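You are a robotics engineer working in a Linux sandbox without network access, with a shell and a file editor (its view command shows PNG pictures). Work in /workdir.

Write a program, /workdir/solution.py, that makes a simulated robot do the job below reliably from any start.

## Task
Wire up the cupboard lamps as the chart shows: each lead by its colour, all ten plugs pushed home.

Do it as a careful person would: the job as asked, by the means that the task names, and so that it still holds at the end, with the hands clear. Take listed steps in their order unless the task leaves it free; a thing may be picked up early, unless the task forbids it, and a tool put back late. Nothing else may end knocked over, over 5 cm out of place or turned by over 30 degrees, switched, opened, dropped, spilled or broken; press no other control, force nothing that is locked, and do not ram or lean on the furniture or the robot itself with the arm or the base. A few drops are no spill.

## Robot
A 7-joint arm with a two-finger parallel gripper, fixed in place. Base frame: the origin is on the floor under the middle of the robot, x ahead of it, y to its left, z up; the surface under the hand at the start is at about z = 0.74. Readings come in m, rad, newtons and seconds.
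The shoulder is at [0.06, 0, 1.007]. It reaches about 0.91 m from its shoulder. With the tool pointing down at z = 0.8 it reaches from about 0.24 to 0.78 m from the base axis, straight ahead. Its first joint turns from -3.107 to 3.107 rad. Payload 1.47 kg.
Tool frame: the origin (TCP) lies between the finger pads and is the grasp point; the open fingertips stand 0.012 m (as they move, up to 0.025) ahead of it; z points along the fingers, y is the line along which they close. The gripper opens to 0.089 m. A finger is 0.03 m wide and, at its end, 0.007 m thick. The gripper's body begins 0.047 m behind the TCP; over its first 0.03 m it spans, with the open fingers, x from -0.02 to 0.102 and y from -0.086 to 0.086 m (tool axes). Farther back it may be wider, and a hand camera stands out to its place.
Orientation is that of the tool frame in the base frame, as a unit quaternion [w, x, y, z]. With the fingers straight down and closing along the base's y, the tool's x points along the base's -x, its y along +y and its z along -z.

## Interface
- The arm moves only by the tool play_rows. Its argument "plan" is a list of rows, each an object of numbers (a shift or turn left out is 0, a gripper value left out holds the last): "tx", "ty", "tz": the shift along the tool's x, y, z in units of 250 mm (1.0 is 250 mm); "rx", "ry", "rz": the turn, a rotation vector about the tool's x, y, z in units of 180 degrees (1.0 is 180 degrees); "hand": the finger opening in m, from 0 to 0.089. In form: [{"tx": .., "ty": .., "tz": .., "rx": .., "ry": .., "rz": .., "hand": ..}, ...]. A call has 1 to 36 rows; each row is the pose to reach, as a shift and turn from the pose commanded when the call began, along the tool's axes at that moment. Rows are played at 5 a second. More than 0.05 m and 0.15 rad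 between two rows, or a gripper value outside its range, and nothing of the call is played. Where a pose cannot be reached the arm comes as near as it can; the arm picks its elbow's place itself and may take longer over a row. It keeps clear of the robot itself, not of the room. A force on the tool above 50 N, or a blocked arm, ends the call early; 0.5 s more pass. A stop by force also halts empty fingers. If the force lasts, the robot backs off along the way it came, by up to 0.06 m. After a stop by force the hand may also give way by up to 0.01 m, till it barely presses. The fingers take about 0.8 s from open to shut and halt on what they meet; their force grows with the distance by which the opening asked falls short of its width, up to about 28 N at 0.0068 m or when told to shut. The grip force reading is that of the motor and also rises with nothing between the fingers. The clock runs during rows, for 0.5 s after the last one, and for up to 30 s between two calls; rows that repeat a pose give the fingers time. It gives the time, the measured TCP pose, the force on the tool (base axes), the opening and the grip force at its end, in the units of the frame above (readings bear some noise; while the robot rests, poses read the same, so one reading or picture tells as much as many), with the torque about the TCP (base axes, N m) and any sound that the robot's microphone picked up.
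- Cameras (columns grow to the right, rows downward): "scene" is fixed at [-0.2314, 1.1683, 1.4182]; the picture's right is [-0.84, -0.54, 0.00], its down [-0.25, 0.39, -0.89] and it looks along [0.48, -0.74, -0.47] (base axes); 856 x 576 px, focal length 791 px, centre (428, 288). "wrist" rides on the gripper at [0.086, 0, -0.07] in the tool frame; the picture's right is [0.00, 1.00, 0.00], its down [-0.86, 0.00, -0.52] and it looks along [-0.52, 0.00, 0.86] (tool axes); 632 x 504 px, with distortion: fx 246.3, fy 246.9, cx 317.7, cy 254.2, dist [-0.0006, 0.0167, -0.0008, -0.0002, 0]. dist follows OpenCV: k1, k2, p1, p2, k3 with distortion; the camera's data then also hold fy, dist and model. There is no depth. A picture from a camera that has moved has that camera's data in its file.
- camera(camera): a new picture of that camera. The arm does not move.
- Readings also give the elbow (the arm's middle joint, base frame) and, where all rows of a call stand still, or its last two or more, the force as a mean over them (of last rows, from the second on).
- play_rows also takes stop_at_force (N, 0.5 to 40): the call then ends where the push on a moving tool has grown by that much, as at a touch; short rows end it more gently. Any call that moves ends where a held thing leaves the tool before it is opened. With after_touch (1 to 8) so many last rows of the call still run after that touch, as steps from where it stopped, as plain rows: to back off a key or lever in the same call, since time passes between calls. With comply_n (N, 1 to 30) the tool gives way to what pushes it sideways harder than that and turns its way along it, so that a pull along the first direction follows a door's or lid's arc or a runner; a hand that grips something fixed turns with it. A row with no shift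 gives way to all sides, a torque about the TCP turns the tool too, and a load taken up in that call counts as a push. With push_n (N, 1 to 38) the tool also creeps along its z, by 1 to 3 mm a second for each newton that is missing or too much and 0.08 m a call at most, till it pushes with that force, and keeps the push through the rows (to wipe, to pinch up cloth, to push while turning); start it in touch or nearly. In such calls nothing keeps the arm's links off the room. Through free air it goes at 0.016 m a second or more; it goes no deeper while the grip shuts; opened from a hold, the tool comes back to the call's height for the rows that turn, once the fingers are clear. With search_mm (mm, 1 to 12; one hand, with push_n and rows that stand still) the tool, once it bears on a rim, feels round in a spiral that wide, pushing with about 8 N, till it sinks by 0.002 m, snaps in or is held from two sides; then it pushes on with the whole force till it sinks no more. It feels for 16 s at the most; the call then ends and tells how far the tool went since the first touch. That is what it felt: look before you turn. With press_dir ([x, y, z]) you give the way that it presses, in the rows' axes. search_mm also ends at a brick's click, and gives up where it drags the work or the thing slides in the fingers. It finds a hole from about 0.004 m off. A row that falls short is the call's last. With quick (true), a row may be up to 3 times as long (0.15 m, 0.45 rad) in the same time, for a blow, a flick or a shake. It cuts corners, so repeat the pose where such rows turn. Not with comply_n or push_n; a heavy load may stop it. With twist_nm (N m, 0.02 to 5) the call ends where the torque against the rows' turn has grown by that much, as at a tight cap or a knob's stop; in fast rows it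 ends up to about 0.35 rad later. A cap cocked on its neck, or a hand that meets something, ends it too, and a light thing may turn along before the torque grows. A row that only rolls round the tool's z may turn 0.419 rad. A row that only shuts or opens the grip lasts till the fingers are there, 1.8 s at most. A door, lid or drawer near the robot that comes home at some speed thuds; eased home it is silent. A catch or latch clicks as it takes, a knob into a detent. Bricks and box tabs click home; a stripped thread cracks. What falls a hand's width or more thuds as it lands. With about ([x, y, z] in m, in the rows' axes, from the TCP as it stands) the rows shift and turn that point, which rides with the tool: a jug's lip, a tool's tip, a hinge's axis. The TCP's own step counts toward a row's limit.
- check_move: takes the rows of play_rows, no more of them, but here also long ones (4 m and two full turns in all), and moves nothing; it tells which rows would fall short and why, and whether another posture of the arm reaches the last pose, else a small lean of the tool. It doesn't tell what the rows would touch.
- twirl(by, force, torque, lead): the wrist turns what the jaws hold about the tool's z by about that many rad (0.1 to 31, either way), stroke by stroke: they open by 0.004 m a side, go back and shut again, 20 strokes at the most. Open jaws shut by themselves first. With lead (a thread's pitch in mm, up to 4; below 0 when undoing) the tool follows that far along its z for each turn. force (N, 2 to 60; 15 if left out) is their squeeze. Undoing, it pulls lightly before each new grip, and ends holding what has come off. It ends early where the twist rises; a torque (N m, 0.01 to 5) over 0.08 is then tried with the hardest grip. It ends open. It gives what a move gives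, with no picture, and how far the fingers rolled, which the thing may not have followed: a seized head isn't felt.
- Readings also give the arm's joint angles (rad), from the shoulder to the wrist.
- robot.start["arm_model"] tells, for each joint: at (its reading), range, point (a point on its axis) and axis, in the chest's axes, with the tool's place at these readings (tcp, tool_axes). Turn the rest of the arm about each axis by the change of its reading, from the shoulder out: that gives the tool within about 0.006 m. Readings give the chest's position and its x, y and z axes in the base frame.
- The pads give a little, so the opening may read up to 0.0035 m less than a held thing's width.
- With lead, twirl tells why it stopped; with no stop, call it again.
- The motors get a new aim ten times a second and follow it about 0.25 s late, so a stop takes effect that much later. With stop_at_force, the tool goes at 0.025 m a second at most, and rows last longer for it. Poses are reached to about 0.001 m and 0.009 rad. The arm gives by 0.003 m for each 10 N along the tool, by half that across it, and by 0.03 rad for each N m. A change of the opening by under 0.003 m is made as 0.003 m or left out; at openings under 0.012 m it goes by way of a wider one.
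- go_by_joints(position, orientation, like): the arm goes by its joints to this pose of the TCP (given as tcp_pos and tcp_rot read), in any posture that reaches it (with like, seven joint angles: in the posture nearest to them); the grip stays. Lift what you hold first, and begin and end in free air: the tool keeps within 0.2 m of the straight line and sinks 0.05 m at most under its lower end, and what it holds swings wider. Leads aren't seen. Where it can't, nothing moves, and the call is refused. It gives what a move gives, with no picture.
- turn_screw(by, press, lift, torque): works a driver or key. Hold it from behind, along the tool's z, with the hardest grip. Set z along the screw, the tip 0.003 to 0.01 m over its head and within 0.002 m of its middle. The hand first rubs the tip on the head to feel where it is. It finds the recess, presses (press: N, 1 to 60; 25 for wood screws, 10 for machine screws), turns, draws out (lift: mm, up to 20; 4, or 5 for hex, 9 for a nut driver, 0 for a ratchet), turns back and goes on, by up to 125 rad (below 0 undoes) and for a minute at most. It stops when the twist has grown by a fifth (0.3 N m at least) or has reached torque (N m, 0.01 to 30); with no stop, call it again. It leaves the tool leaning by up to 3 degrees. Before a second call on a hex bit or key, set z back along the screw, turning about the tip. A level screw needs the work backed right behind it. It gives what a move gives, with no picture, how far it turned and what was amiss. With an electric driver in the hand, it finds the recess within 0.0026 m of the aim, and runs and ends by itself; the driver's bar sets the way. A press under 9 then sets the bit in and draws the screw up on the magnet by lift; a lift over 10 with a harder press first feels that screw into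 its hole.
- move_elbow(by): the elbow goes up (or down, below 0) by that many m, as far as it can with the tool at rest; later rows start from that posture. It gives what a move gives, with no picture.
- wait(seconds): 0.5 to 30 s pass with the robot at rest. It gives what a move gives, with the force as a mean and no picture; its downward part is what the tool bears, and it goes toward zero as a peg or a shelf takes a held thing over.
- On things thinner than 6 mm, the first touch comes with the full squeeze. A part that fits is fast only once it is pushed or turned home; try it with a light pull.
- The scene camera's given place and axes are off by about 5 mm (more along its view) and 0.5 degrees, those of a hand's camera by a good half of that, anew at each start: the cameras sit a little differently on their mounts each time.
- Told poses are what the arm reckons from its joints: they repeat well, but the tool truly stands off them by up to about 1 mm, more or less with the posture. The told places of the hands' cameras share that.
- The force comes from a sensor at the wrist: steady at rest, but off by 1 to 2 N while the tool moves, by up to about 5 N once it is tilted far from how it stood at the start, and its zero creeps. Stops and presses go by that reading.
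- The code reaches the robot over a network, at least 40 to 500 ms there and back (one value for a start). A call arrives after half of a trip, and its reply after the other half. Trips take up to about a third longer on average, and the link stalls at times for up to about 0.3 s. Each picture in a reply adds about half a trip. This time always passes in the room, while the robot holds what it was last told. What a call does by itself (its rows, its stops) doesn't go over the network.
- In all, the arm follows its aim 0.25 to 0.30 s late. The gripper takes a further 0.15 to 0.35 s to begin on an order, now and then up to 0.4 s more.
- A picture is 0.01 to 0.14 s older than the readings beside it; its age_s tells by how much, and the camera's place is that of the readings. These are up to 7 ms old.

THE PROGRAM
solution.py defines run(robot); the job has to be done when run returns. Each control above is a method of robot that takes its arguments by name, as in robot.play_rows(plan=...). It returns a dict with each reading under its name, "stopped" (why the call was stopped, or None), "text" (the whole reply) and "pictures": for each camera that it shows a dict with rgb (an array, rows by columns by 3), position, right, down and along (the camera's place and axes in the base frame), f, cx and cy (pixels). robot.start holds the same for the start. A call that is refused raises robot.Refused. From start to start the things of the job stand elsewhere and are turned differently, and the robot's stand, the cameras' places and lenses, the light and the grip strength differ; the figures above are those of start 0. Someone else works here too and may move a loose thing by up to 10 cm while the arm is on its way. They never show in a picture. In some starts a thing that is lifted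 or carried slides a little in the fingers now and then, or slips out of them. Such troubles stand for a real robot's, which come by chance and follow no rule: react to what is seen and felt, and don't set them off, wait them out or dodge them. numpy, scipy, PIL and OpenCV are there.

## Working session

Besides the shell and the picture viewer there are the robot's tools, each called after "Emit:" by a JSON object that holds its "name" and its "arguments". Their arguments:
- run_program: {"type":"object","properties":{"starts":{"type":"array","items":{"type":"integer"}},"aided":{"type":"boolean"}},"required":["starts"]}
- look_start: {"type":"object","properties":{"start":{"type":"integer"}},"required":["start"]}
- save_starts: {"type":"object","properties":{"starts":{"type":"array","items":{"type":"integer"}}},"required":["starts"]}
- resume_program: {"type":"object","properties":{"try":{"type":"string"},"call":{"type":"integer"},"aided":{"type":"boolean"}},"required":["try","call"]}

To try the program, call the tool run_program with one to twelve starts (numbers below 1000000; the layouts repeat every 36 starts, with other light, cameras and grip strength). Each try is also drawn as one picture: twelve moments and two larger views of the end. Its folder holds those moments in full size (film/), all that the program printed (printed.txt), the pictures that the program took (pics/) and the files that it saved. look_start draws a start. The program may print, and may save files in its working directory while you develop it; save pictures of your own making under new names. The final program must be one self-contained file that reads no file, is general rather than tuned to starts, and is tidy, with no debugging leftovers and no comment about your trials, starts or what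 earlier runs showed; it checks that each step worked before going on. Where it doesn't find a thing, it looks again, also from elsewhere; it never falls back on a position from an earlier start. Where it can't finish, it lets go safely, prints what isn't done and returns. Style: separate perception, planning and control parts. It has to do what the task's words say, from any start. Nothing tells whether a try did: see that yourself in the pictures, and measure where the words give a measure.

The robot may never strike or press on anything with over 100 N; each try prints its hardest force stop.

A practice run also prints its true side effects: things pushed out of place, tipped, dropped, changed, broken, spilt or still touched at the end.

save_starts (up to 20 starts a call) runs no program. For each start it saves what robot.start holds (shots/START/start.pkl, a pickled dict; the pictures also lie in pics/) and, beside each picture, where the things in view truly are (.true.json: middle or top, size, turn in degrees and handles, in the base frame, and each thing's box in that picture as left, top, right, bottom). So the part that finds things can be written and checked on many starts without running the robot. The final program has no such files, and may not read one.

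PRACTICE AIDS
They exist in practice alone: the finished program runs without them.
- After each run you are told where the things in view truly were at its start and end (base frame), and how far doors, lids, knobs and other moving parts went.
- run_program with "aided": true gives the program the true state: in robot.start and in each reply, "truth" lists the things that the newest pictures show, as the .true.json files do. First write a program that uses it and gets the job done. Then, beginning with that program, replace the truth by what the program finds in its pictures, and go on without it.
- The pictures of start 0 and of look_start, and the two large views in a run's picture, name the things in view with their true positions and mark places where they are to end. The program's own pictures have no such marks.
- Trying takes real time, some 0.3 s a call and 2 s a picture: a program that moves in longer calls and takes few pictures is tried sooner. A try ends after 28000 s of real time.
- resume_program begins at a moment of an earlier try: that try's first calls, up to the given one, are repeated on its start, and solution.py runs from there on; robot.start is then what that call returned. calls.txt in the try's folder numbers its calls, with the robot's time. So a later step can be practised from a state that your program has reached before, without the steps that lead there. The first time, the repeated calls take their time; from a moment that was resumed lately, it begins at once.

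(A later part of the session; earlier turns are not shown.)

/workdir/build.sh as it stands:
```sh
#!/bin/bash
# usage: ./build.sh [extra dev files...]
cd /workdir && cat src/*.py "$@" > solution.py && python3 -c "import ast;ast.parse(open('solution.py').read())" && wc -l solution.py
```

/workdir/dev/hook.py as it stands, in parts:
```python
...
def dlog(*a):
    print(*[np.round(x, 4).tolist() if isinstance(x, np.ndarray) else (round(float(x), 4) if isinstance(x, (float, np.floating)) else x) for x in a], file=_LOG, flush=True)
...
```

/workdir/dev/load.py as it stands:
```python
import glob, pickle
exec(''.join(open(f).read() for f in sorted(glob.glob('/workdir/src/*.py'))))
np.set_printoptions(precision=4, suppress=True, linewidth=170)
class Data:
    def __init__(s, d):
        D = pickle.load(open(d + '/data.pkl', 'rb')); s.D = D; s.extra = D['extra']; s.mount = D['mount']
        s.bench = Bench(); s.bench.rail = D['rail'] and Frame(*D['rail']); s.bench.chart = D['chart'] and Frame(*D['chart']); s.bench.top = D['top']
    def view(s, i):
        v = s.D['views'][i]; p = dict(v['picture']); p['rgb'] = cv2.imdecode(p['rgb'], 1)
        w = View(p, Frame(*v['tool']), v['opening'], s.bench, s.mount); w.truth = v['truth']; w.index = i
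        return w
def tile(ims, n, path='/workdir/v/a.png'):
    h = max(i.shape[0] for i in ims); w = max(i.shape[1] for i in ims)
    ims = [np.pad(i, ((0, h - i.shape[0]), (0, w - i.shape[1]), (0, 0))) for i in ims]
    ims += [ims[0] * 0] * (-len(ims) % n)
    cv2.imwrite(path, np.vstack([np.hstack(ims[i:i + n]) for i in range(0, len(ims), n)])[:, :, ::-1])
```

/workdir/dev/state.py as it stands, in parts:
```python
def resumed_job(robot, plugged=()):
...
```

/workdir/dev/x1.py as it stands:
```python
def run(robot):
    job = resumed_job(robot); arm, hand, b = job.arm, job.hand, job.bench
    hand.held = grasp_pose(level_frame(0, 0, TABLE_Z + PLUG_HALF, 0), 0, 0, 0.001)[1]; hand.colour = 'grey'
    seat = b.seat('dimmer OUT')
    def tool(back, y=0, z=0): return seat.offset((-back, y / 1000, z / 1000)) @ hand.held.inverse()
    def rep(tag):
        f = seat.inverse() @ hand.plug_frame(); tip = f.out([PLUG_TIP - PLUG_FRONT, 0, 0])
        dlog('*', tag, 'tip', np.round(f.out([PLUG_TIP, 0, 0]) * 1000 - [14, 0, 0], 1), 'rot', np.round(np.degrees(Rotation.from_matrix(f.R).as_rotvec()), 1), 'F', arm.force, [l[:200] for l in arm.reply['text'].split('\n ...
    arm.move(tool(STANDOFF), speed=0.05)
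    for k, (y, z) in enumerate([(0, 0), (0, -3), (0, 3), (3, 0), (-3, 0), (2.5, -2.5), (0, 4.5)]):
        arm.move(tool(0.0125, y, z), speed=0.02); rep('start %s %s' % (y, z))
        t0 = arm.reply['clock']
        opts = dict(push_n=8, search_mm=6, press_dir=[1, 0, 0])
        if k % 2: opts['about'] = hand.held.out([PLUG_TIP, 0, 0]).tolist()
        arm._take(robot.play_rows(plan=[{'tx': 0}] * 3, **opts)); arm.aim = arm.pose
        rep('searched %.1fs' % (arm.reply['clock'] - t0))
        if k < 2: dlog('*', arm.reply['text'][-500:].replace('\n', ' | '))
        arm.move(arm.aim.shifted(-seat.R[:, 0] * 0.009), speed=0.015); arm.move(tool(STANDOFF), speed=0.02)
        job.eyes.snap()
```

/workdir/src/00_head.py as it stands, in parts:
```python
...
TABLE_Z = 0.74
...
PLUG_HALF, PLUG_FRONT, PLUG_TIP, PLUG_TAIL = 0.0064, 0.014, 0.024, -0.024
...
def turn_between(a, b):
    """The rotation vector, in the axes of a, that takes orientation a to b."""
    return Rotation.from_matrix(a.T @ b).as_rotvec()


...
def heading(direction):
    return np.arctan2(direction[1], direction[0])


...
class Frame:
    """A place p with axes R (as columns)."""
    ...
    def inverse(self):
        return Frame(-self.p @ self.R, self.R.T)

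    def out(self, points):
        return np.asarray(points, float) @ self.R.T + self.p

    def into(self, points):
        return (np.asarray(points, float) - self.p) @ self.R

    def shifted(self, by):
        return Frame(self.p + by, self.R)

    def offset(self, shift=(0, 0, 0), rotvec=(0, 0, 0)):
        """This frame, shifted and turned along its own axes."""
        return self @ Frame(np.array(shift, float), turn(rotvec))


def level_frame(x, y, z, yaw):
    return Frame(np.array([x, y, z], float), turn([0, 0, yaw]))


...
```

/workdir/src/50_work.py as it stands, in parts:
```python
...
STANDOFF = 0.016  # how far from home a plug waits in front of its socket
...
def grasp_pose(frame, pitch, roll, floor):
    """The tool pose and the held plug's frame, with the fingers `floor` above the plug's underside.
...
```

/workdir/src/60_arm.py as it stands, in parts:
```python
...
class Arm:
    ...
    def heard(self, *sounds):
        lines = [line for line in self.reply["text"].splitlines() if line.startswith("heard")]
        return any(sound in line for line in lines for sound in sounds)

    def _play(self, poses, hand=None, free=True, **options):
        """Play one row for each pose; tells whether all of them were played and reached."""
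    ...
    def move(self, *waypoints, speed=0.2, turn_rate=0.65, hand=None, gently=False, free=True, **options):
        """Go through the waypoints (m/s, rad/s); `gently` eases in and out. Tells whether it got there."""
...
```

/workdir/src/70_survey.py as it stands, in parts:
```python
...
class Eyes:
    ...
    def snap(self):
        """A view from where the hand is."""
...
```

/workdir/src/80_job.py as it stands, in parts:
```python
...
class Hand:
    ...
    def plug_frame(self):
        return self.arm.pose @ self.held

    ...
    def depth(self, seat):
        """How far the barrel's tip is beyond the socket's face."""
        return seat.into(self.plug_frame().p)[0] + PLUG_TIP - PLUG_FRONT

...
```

View /workdir/start0/pics/000_scene.png

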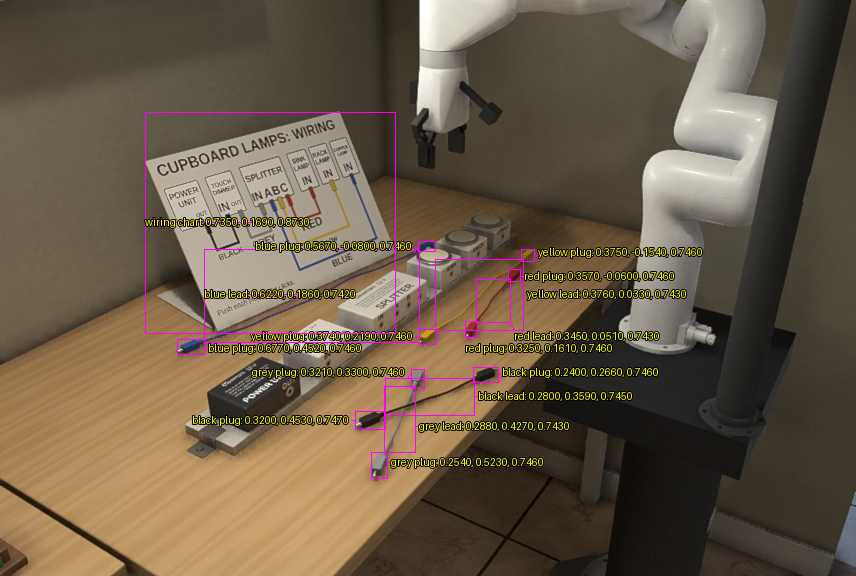

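```bash
cd /workdir; ls runs/011_start0 runs/012_start0; dev/lg.py 011_start0; dev/lg.py 011_start0 44 75; grep '^\*' runs/012_start0/log.txt | cut -c1-330
```

```text
runs/011_start0:
calls.txt
data.pkl
film
film.png
log.txt
pics
printed.txt
solution.py

runs/012_start0:
calls.txt
data.pkl
film
film.png
log.txt
pics
printed.txt
solution.py

#48 grey p3.2 push  True
#78 grey p1.8 p0.6 p1.0 p0.6 p3.0 push  True
#114 black p0.3 p0.3 p1.7 p0.9 p0.3 p-0.2 p0.5 push  False !#139  the black lead could not be moved on !#156  the black plug is not where it was
#176 red p1.3 p1.7 p3.2 push  True
#211 red p3.0 push  False !#225  the plug did not go in
#247 red p0.6 p1.2 p1.3 p1.3 p1.5 p0.4 p0.9 p0.5 p0.6 p0.7 p2.4 push  False !#277  the red lead could not be moved on
#301 black p3.7 push  True
#333 black p3.3 push  False !#347  the plug did not go in
#367 black p1.5 p0.1 p1.5 p1.1 p0.2 p0.1 p-0.1 p0.5 p1.2 p0.1 p1.2 !#399  the plug did not go in
#419 black p2.8 push  False !#429  the black lead could not be moved on !#446  the black plug is not where it was !#462  the black plug is not where it was !#478  the black plug is not where it was !#494  the black plug is not where it was
#514 yellow p1.0 p1.2 p3.3 push  True
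#549 yellow p3.4 push  True !#572  the black plug is not where it was !#588  the black plug is not where it was !#604  the black plug is not where it was !#620  the black plug is not where it was !#636  the black plug is not where it was !#652  the black plug is not where it was !#668  the black plug is not where it was !#684  the black plug is not where it was !#700  the black plug is not where it was !#716  the black plug is not where it was !#732  the black plug is not where it was !#748  the black plug is not where it was !#764  the black plug is not where it was !#780  the black plug is not where it was !#796  the black plug is not where it was !#812  the black plug is not where it was !#828  the black plug is not where it was !#844  the black plug is not where it was !#860  the black plug is not where it was !#876  the black plug is not where it was !#892  the black plug is not where it was !#908  the black plug is not where it was !#924  the black plug is not where it was
real 1720.2681 cpu 161.0809
  #44 view 15
> _recognise  -> grey F([.254,.5225,.7464] ypr[110,0,0]) m.94
  #45 play 4  t 66.4 [.2558,.5162,.786] F [-.2,.1,.3] w .022 q [1.1,.5,.1,1.9,-.1,.7,-.7] 
  #46 play 8 {5} t 68.7 [.2563,.5167,.7659] F [-.3,.2,.3] w .022 q [1.1,.6,.1,1.9,-.1,.7,-.7] 
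  #47 play 1  t 7.1 [.2563,.5167,.766] F [-.3,.2,.3] w .0128 q [1.1,.6,.1,1.9,-.1,.7,-.7] 
  #48 play 4 {12.0} t 72.7 [.2564,.5169,.8108] F [-.1,.2,0] w .0128 q [1.1,.5,.1,1.9,-.1,.8,-.7] 
> take grey F([.2538,.5224,.7465] ypr[111,1,1]) m.89 -> None
  #49 view 16
> plan_lay grey F([.2831,.2235,.7464] ypr[-126,0,0]) -> [[F([.2561,.5169,.861] ypr[110,0,180]),F([.3262,.4977,.9835] ypr[54,0,180])],[F([.3,.2468,.9835] ypr[54,0,180]),F([.3,.2468,.9499] ypr[54,0,180]),F([.3931,.3563,.8354] ypr[0,0,180])]]
  #50 play 14 {12.0} t 81.5 [.3267,.4975,.9839] F [-.1,.3,.1] w .0133 q [1.2,.3,-.1,1.6,0,1.2,.1] 
  #51 play 22  t 86.6 [.3006,.2466,.9832] F [-.1,.2,.3] w .0133 q [1,-.4,-.2,2.4,-.1,1.2,-.1] 
  #52 play 4  t 88.0 [.2996,.2464,.9496] F [.5,.3,0] w .0133 q [1,-.4,-.2,2.5,-.1,1.1,-.1] 
  #53 play 17  t 92.0 [.3933,.3567,.8352] F [-.2,.1,.2] w .0133 q [1,.2,-.2,2.1,.1,.8,.8] 
> lay_out  -> [dimmer OUT,F([.4154,.3564,.776] ypr[0,0,0])]
  #54 view 17
  #55 play 3 {12.0} t 94.6 [.3934,.3562,.7959] F [0,.1,.2] w .0133 q [1,.3,-.2,2.2,.1,.6,.8] 
  #56 play 3  t 95.9 [.3955,.3566,.7957] F [.1,0,.3] w .0133 q [1,.3,-.2,2.2,.1,.7,.7] 
  #57 play 11 {6} t 98.7 [.4023,.3563,.7957] F [-4.8,-1.5,2.2] w .0133 q [1,.3,-.2,2.1,.1,.7,.7] 
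> _probe  -> .0032
  #58 play 12 {24} t 101.7 [.4082,.3563,.7958] F [-12.5,-3.8,5.3] w .0128 q [1,.4,-.2,2.1,.1,.7,.7] ['heard: snap']
> _push  -> True
> insert F([.4154,.3564,.776] ypr[0,0,0]) -> True
  #59 play 3  t 103.0 [.4083,.3563,.7959] F [-.6,-.2,.3] w .0128 q [1,.4,-.2,2.1,.1,.7,.7] 
  #60 play 1  t 104.2 [.4083,.3564,.7959] F [-.1,0,.5] w .022 q [1,.4,-.2,2.1,.1,.7,.7] 
  #61 play 5  t 105.9 [.4085,.3563,.8509] F [-.2,-.1,.4] w .022 q [1,.3,-.2,2.1,.1,.8,.7] 
> step  -> None
  #62 play 9  t 108.3 [.303,.552,.9593] F [-.2,0,.4] w .022 q [1.2,.5,-.1,1.4,0,1.2,1.1] 
  #63 view 18
  #64 play 8  t 11.8 [.3034,.3216,.9601] F [-.1,.2,.6] w .022 q [1.1,-.2,-.2,2.3,-0,1.1,1] 
  #65 view 19
  #66 go_b 0  t 112.8 [.3037,.0909,.9599] F [-.2,.2,.1] w .022 q [.4,-.8,-0,2.7,-0,1.2,.4] 
  #67 view 20
  #68 go_b 0  t 114.8 [.3041,-.1394,.9602] F [0,.2,.3] w .022 q [-.5,-.7,-0,2.6,-0,1.2,-.5] 
  #69 view 21
  #70 go_b 0  t 122.2 [.3111,.3191,.865] F [.2,.1,.2] w .022 q [.8,-.1,.1,2.4,0,.8,2.9] 
  #71 play 3  t 123.5 [.311,.3186,.8491] F [-.1,.1,.5] w .022 q [.8,-0,.1,2.4,0,.7,2.9] 
  #72 view 22
> _recognise  -> grey F([.2735,.2404,.7485] ypr[-114,1,-1]) m.94
  #73 play 5  t 125.5 [.2764,.2456,.8229] F [-.1,0,.4] w .022 q [.8,-.2,-0,2.7,0,.6,2.8] 
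  #74 view 23
> _recognise  -> grey F([.2734,.2404,.7482] ypr[-115,-0,-1]) m.93
  #75 play 4  t 127.4 [.2763,.2461,.7877] F [-.1,.1,.6] w .022 q [.8,-.1,0,2.8,0,.5,2.8] 
* start 0 0 tip [-2.4, 0.2, 0.1] rot [0.0, 0.0, -0.2] F [-0.2, 0.1, 0.2] []
* searched 17.4s tip [7.3, -0.2, 0.1] rot [0.2, 0.6, -0.9] F [-6.1, -0.5, 1.2] ['the tool went since the first touch: [0.004, 0.0003, 0.0002]']
* 3565, 0.796] | tcp_rot: [-0.002, 1.0, -0.007, -0.005] | ft_force: [-6.1, -0.5, 1.2] | mean force: [-7.28, -0.04, 0.98] | moment: [0.01, 0.1, -0.01] | width: 0.0133 | finger_force: 27.2 | joint angles: [0.967, 0.356, -0.173, 2.122, 0.113, 0.675, 0.728] | elbow: [0.1531, 0.119, 1.264] | joints allow a turn about the tool's z of:
* start 0 -3 tip [-2.8, -0.6, -3.6] rot [-0.1, 0.1, 0.1] F [-0.2, 0.0, 0.3] []
* searched 9.7s tip [4.9, -0.3, 0.3] rot [-0.5, 0.8, 0.9] F [-0.8, -0.1, 0.7] ['the tool went since the first touch: [0.0045, -0.0004, 0.0046]', 'stopped in row 3: it sank and bears again, or is held from two sides; the commanded pose is now the measured one']
* 0.54] | moment: [-0.02, 0.03, 0.01] | width: 0.0128 | finger_force: 27.8 | joint angles: [0.958, 0.353, -0.161, 2.122, 0.096, 0.688, 0.716] | elbow: [0.1529, 0.1181, 1.264] | joints allow a turn about the tool's z of: [2.967, -4.538] | the tool went since the first touch: [0.0045, -0.0004, 0.0046] | chest position: [-0.0, 0.00
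* start 0 3 tip [-3.1, -0.2, 2.8] rot [0.2, -0.1, -0.2] F [-0.2, -0.3, 0.2] []
* searched 17.6s tip [7.1, -0.0, 1.1] rot [-0.7, 0.9, -0.3] F [-9.6, 0.3, -2.0] ['the tool went since the first touch: [0.0036, 0.0004, -0.0001]']
* start 3 0 tip [-17.5, 2.2, 0.8] rot [-0.8, 1.0, 0.4] F [-0.1, 0.2, 0.3] []
* searched 9.2s tip [3.0, 0.0, 4.0] rot [-0.9, 1.3, 0.2] F [-1.0, 0.3, 0.5] ['the tool went since the first touch: [0.0031, -0.0031, 0.0044]', 'stopped in row 3: it sank and bears again, or is held from two sides; the commanded pose is now the measured one']
* start -3 0 tip [-2.4, -3.2, 0.4] rot [0.1, -0.2, 0.3] F [-0.2, 0.3, 0.6] []
* searched 9.1s tip [3.2, -0.3, 4.3] rot [0.6, 1.3, 1.0] F [-1.0, 0.7, 0.8] ['the tool went since the first touch: [0.0036, 0.0019, 0.0056]', 'stopped in row 3: it sank and bears again, or is held from two sides; the commanded pose is now the measured one']
* start 2.5 -2.5 tip [-2.5, 2.1, -2.7] rot [0.2, -0.0, 0.1] F [0.0, 0.1, 0.3] []
* searched 17.0s tip [3.7, -0.5, 3.9] rot [-0.2, 0.9, 0.6] F [-0.5, 0.1, 1.0] ['the tool went since the first touch: [0.0037, -0.0032, 0.0074]', 'stopped in row 3: it sank and bears again, or is held from two sides; the commanded pose is now the measured one']
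* start 0 4.5 tip [-2.6, 0.0, 4.4] rot [-0.2, 0.0, -0.3] F [-0.1, 0.0, 0.2] []
* searched 17.6s tip [4.5, -0.0, 3.8] rot [-3.3, 0.3, 0.3] F [-6.6, 2.0, -1.3] ['the tool went since the first touch: [0.0016, 0.001, -0.0004]']
```

```bash
cd /workdir; dev/lg.py 011_start0 116 139 | cut -c1-200; dev/lg.py 011_start0 216 222| cut -c1-200;  dev/lg.py 011_start21; dev/lg.py 011_start5 | cut -c1-400; ls runs/011_start0/film
```

```text
  #116 play 11 {12.0} t 203.8 [.3312,.4513,.9846] F [.1,.3,.3] w .0128 q [1,.2,0,1.8,-0,1.2,.2] 
  #117 play 6  t 205.7 [.3033,.4056,.9836] F [.2,.2,.5] w .0128 q [1,0,0,2,0,1.2,.2] 
  #118 play 4  t 207.1 [.3021,.4064,.9498] F [0,.3,.6] w .0128 q [1,0,0,2.1,0,1.1,.2] 
  #119 play 15  t 21.8 [.3933,.4919,.836] F [0,.2,.3] w .0133 q [1.1,.6,-.1,1.7,.1,.9,.9] 
> lay_out  -> [power unit OUT,F([.4152,.4914,.776] ypr[0,0,0])]
  #120 view 33
  #121 play 4 {12.0} t 213.4 [.3939,.4917,.7958] F [.2,.5,.6] w .0133 q [1.1,.6,-.1,1.7,.1,.8,.9] 
  #122 play 3  t 214.6 [.396,.4919,.7961] F [-.1,.3,.5] w .0133 q [1.1,.6,-.1,1.7,.1,.8,.9] 
  #123 play 10 {6} t 216.6 [.3998,.4912,.7951] F [.2,.9,-1.3] w .0133 q [1,.6,-.1,1.7,.1,.8,.9] ["stopped in row 6: force (line)"]
> _probe  -> .0003
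  #124 play 4  t 218.0 [.3959,.491,.7939] F [0,0,.6] w .0133 q [1.1,.6,-.1,1.7,.1,.8,.9] 
  #125 play 11 {6} t 219.8 [.3997,.4913,.7951] F [-1,-.3,1.8] w .0128 q [1,.6,-.1,1.7,.1,.8,.9] ["stopped in row 6: force (line)"]
> _probe  -> .0003
  #126 play 5  t 221.4 [.3955,.4908,.7979] F [.1,.2,.2] w .0128 q [1.1,.6,-.1,1.7,.1,.8,.9] 
  #127 play 11 {6} t 224.3 [.4013,.4909,.7959] F [0,.5,-.1] w .0128 q [1,.6,-.1,1.7,.1,.9,.9] ["stopped in row 11: force (line)"]
> _probe  -> .0017
  #128 play 4  t 225.8 [.3948,.4932,.7939] F [.1,.2,.3] w .0128 q [1,.6,-.1,1.7,.1,.8,.9] 
  #129 play 12 {6} t 228.6 [.4005,.493,.7949] F [-.5,-.3,.4] w .0128 q [1,.6,-.1,1.7,.1,.9,.9] ["stopped in row 11: force (line)"]
> _probe  -> .0009
  #130 play 5  t 23.2 [.3958,.4892,.7958] F [0,.2,.5] w .0128 q [1,.6,-.1,1.7,.1,.8,.9] 
  #131 play 11 {6} t 232.1 [.3997,.4908,.7956] F [-.2,2.1,.2] w .0128 q [1,.6,-.1,1.7,.1,.8,.9] ["stopped in row 7: force (line)"]
> _probe  -> .0003
  #132 play 5  t 233.8 [.3961,.4918,.7915] F [.1,.1,.4] w .0128 q [1.1,.6,-.1,1.7,.1,.8,.9] 
  #133 play 10 {6} t 236.1 [.3993,.492,.7915] F [-.7,.2,.3] w .0128 q [1,.6,-.1,1.7,.1,.8,.9] ["stopped in row 8: force (line)"]
> _probe  -> -.0002
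  #134 play 6  t 237.9 [.396,.4918,.7978] F [.1,.3,.2] w .0128 q [1,.6,-.1,1.7,.1,.8,.9] 
  #135 play 10 {6} t 239.9 [.4,.4909,.7965] F [.4,1.8,-1.8] w .0128 q [1,.6,-.1,1.7,.1,.8,.9] ["stopped in row 7: force (line)"]
> _probe  -> .0005
  #136 play 17 {24} t 244.0 [.4042,.4915,.7966] F [-17.3,-5.7,4.4] w .0128 q [1,.6,-.1,1.6,.1,.9,.9] 
  #137 play 2 {8} t 245.0 [.4042,.4915,.7966] F [-17.4,-5.7,4.3] w .0128 q [1,.6,-.1,1.6,.1,.9,.9] 
  #138 play 2 {6} t 246.1 [.4042,.4915,.7966] F [-17.3,-5.7,4.3] w .0128 q [1,.6,-.1,1.6,.1,.9,.9] 
> _push  -> False
> insert F([.4152,.4914,.776] ypr[0,0,0]) -> False
  #139 play 5 {12.0} t 247.4 [.4044,.4905,.7963] F [-1.5,.3,.1] w .0128 q [1,.6,-.1,1.7,.1,.8,.9] ["stopped in row 1: force (line)"]
! put_down F([.3743,.4463,.7464] ypr[0,0,0]) SETBACK the black lead could not be moved on
  #216 play 3  t 378.8 [.3914,.0515,.7983] F [-.1,.4,.5] w .0133 q [.6,-.2,-.5,2.9,-.4,.3,.5] 
  #217 play 11 {6} t 381.7 [.398,.051,.7983] F [.2,1,.4] w .0133 q [.6,-.2,-.5,2.8,-.4,.3,.4] ["stopped in row 11: force (line)"]
> _probe  -> .0030
  #218 play 15 {24} t 385.6 [.4014,.0511,.7988] F [-.3,.1,1.2] w .0133 q [.6,-.2,-.5,2.8,-.3,.3,.4] ["stopped in row 15: force (line)"]
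  #219 play 11 {8} t 387.2 [.4014,.0511,.7988] F [.1,.3,.1] w .0133 q [.6,-.2,-.5,2.8,-.3,.3,.4] ["stopped in row 5: force (line)"]
  #220 play 11 {6} t 388.5 [.4014,.0511,.7988] F [-.1,.3,.1] w .0133 q [.6,-.2,-.5,2.8,-.3,.3,.4] ["stopped in row 3: force (line)"]
> _push  -> False
> insert F([.4157,.0514,.776] ypr[0,0,0]) -> False
  #221 play 7 {12.0} t 393.6 [.3042,.0961,.8003] F [.6,.5,.5] w .0128 q [.6,-.5,-.3,3.1,-.5,.4,.7] 
  #222 play 8 {4} t 395.9 [.3036,.0964,.7698] F [.3,.1,.7] w .0128 q [.4,-.3,-.2,3.1,-.6,.2,.8] 

#50 grey p3.3 push  True
#80 grey p3.4 push  True
#108 black p3.5 push  True
#138 black p3.1 push  True
#165 red p0.8 p1.0 p1.6 p2.4 push  True
#202 red p3.3 push  True
#230 yellow p2.7 push  False !#244  the yellow lead could not be moved on
#266 yellow p3.5 push  True
#297 yellow p0.9 p0.8 p0.8 p0.9 p0.8 p2.7 push  False !#321  the plug did not go in
#341 yellow p2.8 push  False !#351  the yellow lead could not be moved on
#387 blue p3.3 push  True
#420 blue p3.4 push  True !#452  no plug can be taken !#477  no plug can be taken !#502  no plug can be taken !#527  no plug can be taken !#552  no plug can be taken !#577  no plug can be taken !#602  no plug can be taken !#627  no plug can be taken !#652  no plug can be taken !#677  no plug can be taken !#702  no plug can be taken !#727  no plug can be taken !#752  no plug can be taken !#777  no plug can be taken !#802  no plug can be taken !#827  no plug can be taken !#852  no plug can be taken !#877  no plug can be taken !#902  no plug can be taken !#927  no plug can be taken !#952  no plug can be taken !#977  no plug can be taken !#1002  no plug can be taken !#1027  no plug can be taken !#1052  no plug can be taken !#1077  no plug can be taken !#1102  no plug can be taken !#1127  no plug can be taken
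real 2025.3563 cpu 226.3273

#46 grey p3.3 push  True
#76 grey p3.4 push  True
#103 red p0.6 p1.3 p3.5 push  True
#138 red p4.0 push  True
#166 black p1.1 p3.1 push  True
#199 black p2.7 push  True
#227 yellow p0.6 p0.6 p2.2 push  True
#262 yellow p2.8 push  False !#272  the yellow lead could not be moved on
#309 blue HARD#315 !#315  the blue lead could not be moved on HARD#320 HARD#321 HARD#328 HARD#330 HARD#331 !#331  the yellow plug is out of reach HARD#335 !#344  the yellow plug is not where it was !#367  the chart was not found !#390  the chart was not found !#413  the chart was not found !#436  the chart was not found !#459  the chart was not found !#482  the chart was not found !#505  the chart
real 3036.8546 cpu 173.186
00_0s.png
01_45s.png
02_87s.png
03_150s.png
04_244s.png
05_348s.png
06_542s.png
07_709s.png
08_877s.png
09_1082s.png
10_1268s.png
11_1508s.png
```

```bash
cd /workdir; cat runs/009_start0/solution.py | tail -60; cat runs/009_start0/printed.txt | cut -c1-220 | head -60
```

```text
        for i in range(7):
            P.append(R @ s.pt[i] + t); A.append(R @ s.ax[i])
            Ri = Rot.from_rotvec(s.ax[i] * (q[i] - s.q0[i])).as_matrix()
            t = t + R @ (s.pt[i] - Ri @ s.pt[i]); R = R @ Ri
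        return R @ s.tcp + t, R @ s.R0, np.array(P), np.array(A)

    def ik(s, p, R, q=None):
        if q is None:
            az = np.arctan2(p[1], p[0] - 0.06); yaw = np.arctan2(R[1, 0], R[0, 0])
            q = np.array([az, 0.0, 0, 2.0, 0, 1.1, (az - yaw + np.pi) % (2 * np.pi) - np.pi])
        q = q.copy(); idx = [0, 1, 3, 4, 5, 6]
        for _ in range(100):
            t, Q, P, A = s.fk(q)
            e = np.r_[p - t, 0.3 * Rot.from_matrix(R @ Q.T).as_rotvec()]
            if np.linalg.norm(e) < 1e-4: return q
            J = np.r_[np.cross(A, t - P).T, 0.3 * A.T][:, idx]
            dq = J.T @ np.linalg.solve(J @ J.T + 1e-4 * np.eye(6), e)
            q[idx] += dq * min(1, 0.3 / np.abs(dq).max()); q = np.clip(q, s.lim[:, 0], s.lim[:, 1])
        return None
def G(yaw, pitch=0.0, roll=0.0):
    return Rot.from_euler('ZXY', [yaw, roll, -pitch]).as_matrix() @ np.diag([1.0, -1.0, -1.0])
def jump(a, k, p, R):
    q = k.ik(np.array(p), R); x, y, z, w = Rot.from_matrix(R).as_quat()
    o = a.take(a.r.go_by_joints(position=[float(v) for v in p], orientation=[w, x, y, z], like=[float(v) for v in q]))
    a.cp, a.cR = np.array(p, float), R
    print('jump', np.round(q, 2), o['joint angles'], o['tcp_pos'], o['clock'])
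def extra(o):
    print('   ', [l for l in o['text'].split('\n') if not l.startswith(('clock','tcp_','chest','elbow','joints allow','width','finger_f','ft_f'))])
def truth(o, name):
    print('   ', [(t['centre'], t.get('tilt'), t.get('yaw')) for t in o['truth'] if t['name'] == name + ' plug'] if isinstance(o['truth'], list) else o['truth'])
import sys
def run(robot):
    sys.stdout = open('log.txt', 'w')
    a = Arm(robot); k = Kin(robot.start)
    yaw = np.radians(102.5); u = np.array([np.cos(yaw), np.sin(yaw), 0])
    c = np.array([0.3245, 0.1615, 0]) - 0.004 * u
    jump(a, k, c + [0, 0, 0.90], G(yaw))
    a.go(c + [0, 0, 0.80], G(yaw), hand=0.026, hold=2, quiet=True)
    a.go(c + [0, 0, 0.768], G(yaw), step=0.01, hold=1, quiet=True)
    a.go(a.cp, a.cR, hand=0.0, quiet=True); a.pic()
    a.go(c + [0, 0, 0.82], G(yaw), step=0.02, quiet=True)
    dz = 0.768 - 0.7465
    sock = np.array([0.4299, 0.1709 - 0.015, 0.7761])
    a.go(sock + [-0.05, 0, 0.045], G(0), step=0.02, quiet=True)
    for oy, oz in ((0, 0), (0.001, 0), (0.002, 0), (0.003, 0), (0.004, 0), (-0.002, 0), (-0.003, 0), (0, 0.002), (0, 0.003), (0, -0.002), (0, -0.003)):
        print('offset', oy, oz)
        a.go(sock + [-0.034, oy, dz + oz], G(0), step=0.02, hold=1, quiet=True)
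        o = a.go(sock + [-0.016, oy, dz + oz], G(0), step=0.002, stop_at_force=8)
        print('   depth', round((a.p[0] + 0.028 - sock[0]) * 1000, 1), o['ft_force'], o['moment'])
        a.go(sock + [-0.034, oy, dz + oz], G(0), step=0.005, quiet=True)
    a.go(sock + [-0.05, 0, dz], G(0), hold=1, quiet=True); a.pic()
    print('search')
    a.go(sock + [-0.031, 0.003, dz + 0.003], G(0), step=0.02, hold=1, quiet=True)
    o = a.go(a.cp, a.cR, hold=5, push_n=25, press_dir=[1, 0, 0], search_mm=6)
    print('   depth', round((a.p[0] + 0.028 - sock[0]) * 1000, 1), o['ft_force'], o['moment'])
    truth(a.pic(), 'red')
    a.go(a.p - [0.002, 0, 0], a.R, step=0.0005, stop_at_force=3)
    a.go(a.cp, a.cR, hand=0.024)
    a.go(a.cp + [0, 0, 0.06], a.cR); truth(a.pic(), 'red')
    a.save(); sys.stdout.close(); sys.stdout = sys.__stdout__
```

```bash
cd /workdir; cat > dev/ih0.py <<'EOF'
exec(open('/workdir/dev/load.py').read())
import sys
for run in sys.argv[1:]:
    d = Data('/workdir/runs/' + run)
    print(run, d.bench.rail.p)
    for i, v in enumerate(d.D['views']):
        if v['opening'] < 0.016 and v['truth']:
            tool = Frame(*v['tool'])
            ts = [t for t in v['truth'] if t['name'].endswith('plug') and np.linalg.norm(np.array(t['centre']) - tool.p) < 0.04]
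            for t in ts[:1]:
                print(i, v['call'], t['name'][:4], np.round(1000 * tool.into(t['centre']), 1), t.get('tilt'), round(t['yaw'] - np.degrees(heading(tool.R[:, 0])), 1), 'w', v['opening'], 'pitch', np.round(np.degrees(np.arcsin(tool.R[2, :2])), 1))
print(t)
EOF
python3 dev/ih0.py 011_start0 011_start21 011_start5
```

```text
011_start0 [0.4292 0.4914 0.74  ]
16 49 grey [ 6.6 -0.2 20.1] 90 -227.5 w 0.0128 pitch [-0.1 -0.1]
17 54 grey [ 6.5 -0.1 19.3] 90 64.6 w 0.0133 pitch [ 0.1 -0.1]
24 79 grey [ 6.6 -0.4 21. ] 90 101.8 w 0.0133 pitch [0.1 0.2]
25 81 grey [ 6.9  0.5 21.1] 90 -144.2 w 0.0133 pitch [ 0.  -0.2]
32 115 blac [ 6.4 -0.2 18.9] 90 38.0 w 0.0128 pitch [0.1 0.1]
33 120 blac [ 6.3  0.  17.9] 90 125.6 w 0.0133 pitch [-0.1 -0. ]
46 177 red  [ 5.9 -0.6 19.1] 90 8.3 w 0.0133 pitch [ 0.4 -0. ]
47 182 red  [ 6.7  0.1 20.1] 90 25.7 w 0.0128 pitch [0.1 0.1]
54 212 red  [ 6.4  0.4 23.5] 90 237.1 w 0.0128 pitch [10.5  0.1]
55 214 red  [ 7.   0.5 23.9] 90 68.1 w 0.0133 pitch [10.4 -0.1]
62 248 red  [ 5.8  0.  19. ] 90 -93.7 w 0.0133 pitch [-0.   0.1]
63 250 red  [ 5.8  0.1 19.3] 90 27.3 w 0.0133 pitch [ 0.1 -0.2]
70 302 blac [ 4.7 -0.6 20.3] 90 269.9 w 0.0128 pitch [-0.1 -7.4]
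71 308 blac [ 5.   0.5 20.2] 90 91.0 w 0.0133 pitch [-0.2  0.2]
78 334 blac [ 6.1  0.4 19.4] 90 -265.7 w 0.0133 pitch [ 0.1 -0.2]
79 336 blac [ 7.   0.6 18.9] 90 158.1 w 0.0133 pitch [-0.2  0.1]
86 368 blac [ 7.1  0.1 18. ] 90 -95.1 w 0.0133 pitch [-0.  -0.1]
87 370 blac [ 6.3 -0.4 18. ] 90 -97.3 w 0.0133 pitch [-0.  -0.2]
94 420 blac [ 6.1 -0.3 18.6] 90 92.0 w 0.0128 pitch [0.1 0. ]
95 422 blac [ 5.8 -0.4 18.7] 90 92.8 w 0.0133 pitch [ 0.1 -0.1]
126 515 yell [ 6.5  0.3 20.2] 90 54.2 w 0.0128 pitch [ 0.1 -0.1]
127 520 yell [ 6.4  0.5 19.8] 90 129.0 w 0.0133 pitch [-0.1 -0. ]
134 550 yell [ 6.3 -0.3 22.6] 90 262.2 w 0.0128 pitch [ 0.2 -0.1]
135 552 yell [ 6.   0.5 23.5] 90 76.8 w 0.0133 pitch [0.  0.2]
011_start21 [0.5295 0.4911 0.74  ]
16 51 grey [ 6.6 -0.  23.4] 90 84.0 w 0.0128 pitch [10.2  0.2]
17 56 grey [ 6.9 -0.4 23.2] 90 69.7 w 0.0132 pitch [10.3 -0. ]
24 81 grey [ 5.8  0.  24.1] 90 127.0 w 0.0128 pitch [0.1 0.2]
25 83 grey [ 5.   0.1 23.8] 90 -95.1 w 0.0132 pitch [-0.1 -0. ]
32 109 blac [ 6.3  0.4 18.8] 90 -175.5 w 0.0132 pitch [0.  0.1]
33 114 blac [ 6.6  0.3 19. ] 90 109.1 w 0.0128 pitch [ 0.1 -0. ]
40 139 blac [ 6.7  0.7 19. ] 90 -278.0 w 0.0128 pitch [-0.  0.]
41 141 blac [ 6.2 -0.2 19.5] 90 34.0 w 0.0132 pitch [-0.1  0. ]
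48 166 red  [ 5.3 -0.1 19.4] 90 141.0 w 0.0132 pitch [0.2 0. ]
49 171 red  [ 5.9  0.4 19. ] 90 -46.0 w 0.0132 pitch [-0.1 -0.2]
56 203 red  [ 6.7  0.3 19.1] 90 -51.5 w 0.0128 pitch [0.1 0.1]
57 205 red  [ 6.3  0.1 19.5] 90 -107.2 w 0.0132 pitch [-0.2  0.3]
64 231 yell [ 6.4  0.4 19.2] 90 278.9 w 0.0128 pitch [ 0.1 -0.1]
65 237 yell [ 6.   0.6 18.9] 90 55.7 w 0.0132 pitch [0.1 0.1]
72 267 yell [ 5.4 -0.4 23.6] 90 89.9 w 0.0128 pitch [-0. -0.]
73 272 yell [ 5.6  0.3 23.7] 90 89.2 w 0.0132 pitch [ 0.1 -0. ]
80 298 yell [ 6.7  0.7 18.2] 104 -269.7 w 0.0128 pitch [-0.1  0.1]
81 300 yell [ 6.4  0.3 18.2] 104 90.8 w 0.0132 pitch [-0.  -0.2]
88 342 yell [ 6.3  0.7 19. ] 100 90.1 w 0.0132 pitch [0.1 0.1]
89 344 yell [ 5.9  0.2 19.8] 99 89.9 w 0.0128 pitch [-0.2  0. ]
103 388 blue [ 6.5  0.4 20.4] 90 173.8 w 0.0128 pitch [0.  0.1]
104 395 blue [ 6.9 -0.5 20.5] 90 166.9 w 0.0128 pitch [0.4 0.1]
111 421 blue [ 6.5  0.9 19.7] 90 90.1 w 0.0132 pitch [-0.1 -0.3]
112 423 blue [ 6.4 -0.2 19.5] 90 89.0 w 0.0132 pitch [-0.   0.1]
011_start5 [0.6296 0.4912 0.74  ]
16 47 grey [ 5.9 -0.5 20.1] 90 -228.2 w 0.0127 pitch [0.1 0.2]
17 52 grey [ 5.  -0.  20.3] 90 142.1 w 0.0127 pitch [-0.3 -0.1]
24 77 grey [ 5.7 -0.4 19.6] 92 -181.3 w 0.0127 pitch [0.  0.1]
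25 79 grey [ 5.9  0.2 20.1] 92 -177.9 w 0.0133 pitch [-0.2 -0.1]
32 104 red  [ 6.7 -0.3 19.4] 90 69.0 w 0.0127 pitch [0.1 0.2]
33 109 red  [ 6.3 -0.2 19.9] 90 115.1 w 0.0133 pitch [-0.1 -0.2]
40 139 red  [ 5.9  0.5 19.3] 90 255.7 w 0.0127 pitch [-0.  -0.1]
41 141 red  [ 5.9  0.4 19.7] 90 -87.2 w 0.0133 pitch [-0.  -0.2]
48 167 blac [ 5.2 -0.1 19.5] 92 259.8 w 0.0133 pitch [-0.1 -7.4]
49 172 blac [ 5.2 -0.5 19.3] 92 -162.0 w 0.0133 pitch [0.2 0.1]
56 200 blac [ 6.8  0.5 18.3] 90 -166.9 w 0.0127 pitch [-0.   0.3]
57 202 blac [ 5.7 -0.4 18.3] 90 89.2 w 0.0133 pitch [  0.2 -13.8]
64 228 yell [ 6.9 -0.3 19.3] 90 -155.2 w 0.0127 pitch [ 0. -0.]
65 233 yell [ 6.1 -0.  19.5] 90 160.0 w 0.0133 pitch [-0.3 -0.2]
72 263 yell [ 5.8 -0.4 23. ] 90 269.8 w 0.0133 pitch [-0.1  0. ]
73 265 yell [ 6.4  0.  23. ] 90 -89.9 w 0.0133 pitch [-0.2  0.1]
87 310 blue [ 5.9  0.6 24.3] 90 270.1 w 0.014 pitch [ -0.1 -13.6]
{'name': 'blue plug', 'centre': [0.825, -0.058, 0.789], 'size': [0.013, 0.013, 0.048], 'yaw': 178.0, 'tilt': 90, 'foot_top_z': [0.782, 0.796]}
```

```bash
cd /workdir; dev/lg.py 012_start0 0 30 | grep -v '^\*' | cut -c1-250; cat runs/012_start0/calls.txt | sed -n '53,75p' | cut -c1-200
```

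```text
  #1 play 5  t 93.7 [.3929,.3558,.7958] ypr [-.2,0,0] F [0,0,.2] w .0133 q [1,.3,-.2,2.2,.1,.7,.8] 
  #2 play 2  t 94.7 [.397,.3566,.7957] ypr [-.1,0,0] F [-.2,.1,.2] w .0133 q [1,.3,-.2,2.2,.1,.7,.7] 
  #3 play 3  t 112.1 [.4069,.3565,.796] ypr [-.8,.6,.2] F [-6.1,-.5,1.2] w .0133 q [1,.4,-.2,2.1,.1,.7,.7] ['the tool went since the first touch: [.004,.0003,.0002]']
  #4 play 5  t 113.8 [.4066,.3563,.7957] ypr [-.9,-.1,.7] F [10,5.2,-6.3] w .0128 q [1,.3,-.2,2.1,.1,.7,.7] 
  #5 play 5  t 115.4 [.3868,.3552,.7949] ypr [.1,.6,-.3] F [.1,.3,.4] w .0128 q [1,.3,-.2,2.2,.1,.7,.8] 
  #6 view 0
  #7 play 4  t 117.0 [.3966,.3558,.792] ypr [.1,.1,-.1] F [-.2,0,.3] w .0128 q [1,.3,-.2,2.2,.1,.7,.7] 
  #8 play 3  t 126.7 [.4046,.3558,.7963] ypr [.9,.8,-.5] F [-.8,-.1,.7] w .0128 q [1,.4,-.2,2.1,.1,.7,.7] ['the tool went since the first touch: [.0045,-.0004,.0046]','stopped in row 3: it sank and bears again,or is held from two sides; the commanded
  #9 play 5  t 128.4 [.3953,.3555,.7962] ypr [.9,.7,-.5] F [.2,.2,.5] w .0128 q [1,.3,-.2,2.2,.1,.7,.7] 
  #10 play 2  t 129.4 [.3933,.3567,.7963] ypr [-.1,-.1,.2] F [0,0,.4] w .0128 q [1,.3,-.2,2.2,.1,.6,.8] 
  #11 view 1
  #12 play 3  t 13.9 [.3963,.3562,.7983] ypr [-.1,-.1,.2] F [-.2,-.3,.2] w .0128 q [1,.3,-.2,2.2,.1,.7,.8] 
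  #13 play 3  t 148.5 [.4068,.3567,.7971] ypr [-.2,.9,-.7] F [-9.6,.3,-2] w .0133 q [.9,.4,-.1,2.1,.1,.7,.7] ['the tool went since the first touch: [.0036,.0004,-.0001]']
  #14 play 5  t 15.1 [.4066,.3565,.7968] ypr [-.6,.2,-.2] F [7.2,5,-8.8] w .0128 q [.9,.4,-.1,2.1,.1,.7,.8] 
  #15 play 5  t 151.8 [.4051,.356,.7977] ypr [-.5,-1.1,.6] F [25.2,8.1,-14.6] w .0133 q [1,.3,-.2,2.2,.1,.6,.8] 
  #16 view 2
  #17 play 4  t 153.4 [.3822,.3586,.7969] ypr [.5,1,-.8] F [-.1,.2,.3] w .0133 q [1,.3,-.1,2.2,.1,.7,.8] 
  #18 play 3  t 162.6 [.4028,.3566,.8002] ypr [.2,1.3,-.9] F [-1,.3,.5] w .0128 q [.9,.3,-.1,2.1,.1,.7,.7] ['the tool went since the first touch: [.0031,-.0031,.0044]','stopped in row 3: it sank and bears again,or is held from two sides; the commande
  #19 play 5  t 164.3 [.3941,.3567,.8002] ypr [.3,1.3,-.9] F [-.1,0,.5] w .0128 q [.9,.3,-.1,2.1,.1,.7,.8] 
  #20 play 3  t 165.6 [.393,.3564,.7957] ypr [.3,.2,-.2] F [0,.2,.7] w .0128 q [.9,.3,-.1,2.2,.1,.7,.8] 
  #21 view 3
  #22 play 3  t 167.0 [.3969,.353,.7958] ypr [.3,-.2,.1] F [-.2,.3,.6] w .0128 q [.9,.3,-.1,2.2,.1,.6,.8] 
  #23 play 3  t 176.1 [.403,.3553,.8005] ypr [1,1.3,.6] F [-1,.7,.8] w .0128 q [.9,.3,-.1,2.1,.1,.7,.7] ['the tool went since the first touch: [.0036,.0019,.0056]','stopped in row 3: it sank and bears again,or is held from two sides; the commanded po
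  #24 play 5  t 177.7 [.3941,.3547,.8002] ypr [1,1.3,.5] F [0,.1,.2] w .0128 q [.9,.3,-.1,2.2,.1,.7,.7] 
  #25 play 3  t 178.9 [.3938,.3566,.7953] ypr [.1,-.1,.2] F [.2,.2,.5] w .0128 q [.9,.3,-.1,2.2,.1,.6,.8] 
  #26 view 4
  #27 play 3  t 18.4 [.3969,.3583,.7929] ypr [.1,-0,.2] F [0,.1,.3] w .0128 q [.9,.3,-.1,2.2,.1,.6,.8] 
  #28 play 3  t 197.4 [.4034,.3556,.7999] ypr [.7,.9,-.2] F [-.5,.1,1] w .0128 q [.9,.3,-.1,2.1,.1,.7,.7] ['the tool went since the first touch: [.0037,-.0032,.0074]','stopped in row 3: it sank and bears again,or is held from two sides; the commanded
  #29 play 5  t 199.0 [.3944,.3553,.8002] ypr [.6,.9,-.2] F [.2,.3,.1] w .0128 q [.9,.3,-.1,2.2,.1,.7,.8] 
  #30 play 3  t 20.2 [.3938,.3568,.7951] ypr [-.2,-0,-.2] F [.2,-.4,.6] w .0128 q [.9,.3,-.1,2.2,.1,.7,.8] 
53 92.0 s play_rows
54 93.7 s play_rows
55 94.7 s play_rows
56 112.1 s play_rows
57 113.8 s play_rows
58 115.4 s play_rows
59 115.5 s camera
60 117.0 s play_rows
61 126.7 s play_rows
62 128.4 s play_rows
63 129.4 s play_rows
64 129.6 s camera
65 130.9 s play_rows
66 148.5 s play_rows
67 150.1 s play_rows
68 151.8 s play_rows
69 151.9 s camera
70 153.4 s play_rows
71 162.6 s play_rows
72 164.3 s play_rows
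73 165.6 s play_rows
74 165.7 s camera
75 167.0 s play_rows
```

```bash
cd /workdir; cat > dev/x2.py <<'EOF'
def run(robot):
    job = resumed_job(robot); arm, hand, b = job.arm, job.hand, job.bench
    hand.held = grasp_pose(level_frame(0, 0, TABLE_Z + PLUG_HALF, 0), 0, 0, 0.001)[1]; hand.colour = 'grey'
    seat = b.seat('dimmer OUT')
    def tool(back, y=0, z=0): return seat.offset((-back, y / 1000, z / 1000)) @ hand.held.inverse()
    def rep(tag):
        f = seat.inverse() @ hand.plug_frame()
        dlog('*', tag, 'tip', np.round(f.out([PLUG_TIP, 0, 0]) * 1000 - [14, 0, 0], 1), 'rot', np.round(np.degrees(Rotation.from_matrix(f.R).as_rotvec()), 1), 'F', np.round(arm.force - rest, 1), 'M', arm.reply['moment'], 'aim', np.round(1000 * (arm.aim.p - arm.pose.p), 1), [l[:100] for l in arm.reply['text'].split('\n') if l.startswith(('heard', 'stopped'))] or '')
    def servo(target, most=0.0015):
        f = (arm.force - rest) @ seat.R
        shift = np.r_[np.clip(0.0006 * (target + f[0]), -most, most), np.clip(0.00025 * f[1:], -0.001, 0.001)]
        want = (seat @ hand.held.inverse()).R
        rv = 0.6 * turn_between(arm.pose.R, want)
        tip = hand.held.out([PLUG_TIP, 0, 0])
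        aim = arm.aim.offset(tip, rv).offset(-tip).shifted(seat.R @ shift)
        arm._play([aim], free=False)
    arm.move(tool(STANDOFF), speed=0.05); rest = arm.force
    for k, (y, z) in enumerate([(0, 0), (0, -2), (2.5, 0), (0, 3), (-4, 0)]):
        arm.move(tool(0.012, y, z), speed=0.02); rest = arm.force; rep('start %s %s' % (y, z))
        for i in range(9):
            servo(5); rep('  in')
        for i in range(14):
            servo(-15); rep('  out')
            if hand.depth(seat) < 0: break
        arm.aim = arm.pose
    arm.move(tool(0.012, 0, 0), speed=0.02)
    for i in range(30):
        servo(40, 0.0015); rep('  push')
        if arm.heard('snap') or (arm.force - rest)[0] < -36: break
    for i in range(4):
        servo(30, 0.0015); rep('  more')
    for i in range(40):
        servo(-30, 0.002); rep('  pull')
        if hand.depth(seat) < 0: break
    arm.aim = arm.pose
    job.eyes.snap()
    arm.move(tool(0.012, 0, 0), speed=0.02); rep('comply')
    for d in (0.004, -0.004, -0.01):
        arm.move(tool(d, 0, 0), speed=0.005, comply_n=2, free=False); rep('comply')
    job.eyes.snap()
EOF
./build.sh dev/state.py dev/x2.py dev/hook.py
```

```text
1645 solution.py
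```

Emit:
{"name": "resume_program", "arguments": {"try": "011_start0", "call": 53, "aided": true}}

```text
start 0: the program ran to its end; ended at 194 s after 112 calls; force stops 0; side effects: pel grey lead a is still touched; picture: runs/013_start0/film.png
truly, at the start (base frame, m): black lead middle [0.28, 0.359, 0.745]; black plug middle [0.32, 0.453, 0.747], turned -113.0 degrees; black plug middle [0.24, 0.266, 0.746], turned 156.0 degrees; grey lead middle [0.288, 0.427, 0.743]; grey plug middle [0.254, 0.523, 0.746], turned -63.0 degrees; grey plug middle [0.321, 0.33, 0.746], turned 133.0 degrees; red lead middle [0.345, 0.051, 0.743]; red plug middle [0.325, 0.161, 0.746], turned -99.0 degrees; red plug middle [0.357, -0.06, 0.746], turned -80.0 degrees; yellow lead middle [0.376, 0.033, 0.743]; yellow plug middle [0.374, 0.219, 0.746], turned -171.0 degrees; yellow plug middle [0.375, -0.154, 0.746], turned -131.0 degrees; blue lead middle [0.622, 0.186, 0.742]; blue plug middle [0.677, 0.452, 0.746], turned -180.0 degrees; blue plug middle [0.567, -0.08, 0.746], turned -153.0 degrees; wiring chart middle [0.735, 0.169, 0.873], turned -100.0 degrees
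truly, at the end (base frame, m): black lead middle [0.276, 0.387, 0.743]; black plug middle [0.321, 0.478, 0.746], turned -97.0 degrees; black plug middle [0.244, 0.291, 0.746], turned -117.0 degrees; grey lead middle [0.328, 0.32, 0.756]; grey plug middle [0.412, 0.356, 0.776], turned -172.0 degrees; grey plug middle [0.269, 0.241, 0.746], turned 159.0 degrees; red lead middle [0.345, 0.051, 0.743]; red plug middle [0.325, 0.161, 0.746], turned -99.0 degrees; red plug middle [0.357, -0.06, 0.746], turned -80.0 degrees; yellow lead middle [0.376, 0.033, 0.743]; yellow plug middle [0.374, 0.219, 0.746], turned -171.0 degrees; yellow plug middle [0.375, -0.154, 0.746], turned -131.0 degrees; blue lead middle [0.622, 0.186, 0.742]; blue plug middle [0.677, 0.452, 0.746], turned -180.0 degrees; blue plug middle [0.567, -0.08, 0.746], turned -153.0 degrees; wiring chart middle [0.735, 0.169, 0.873], turned -100.0 degrees
```

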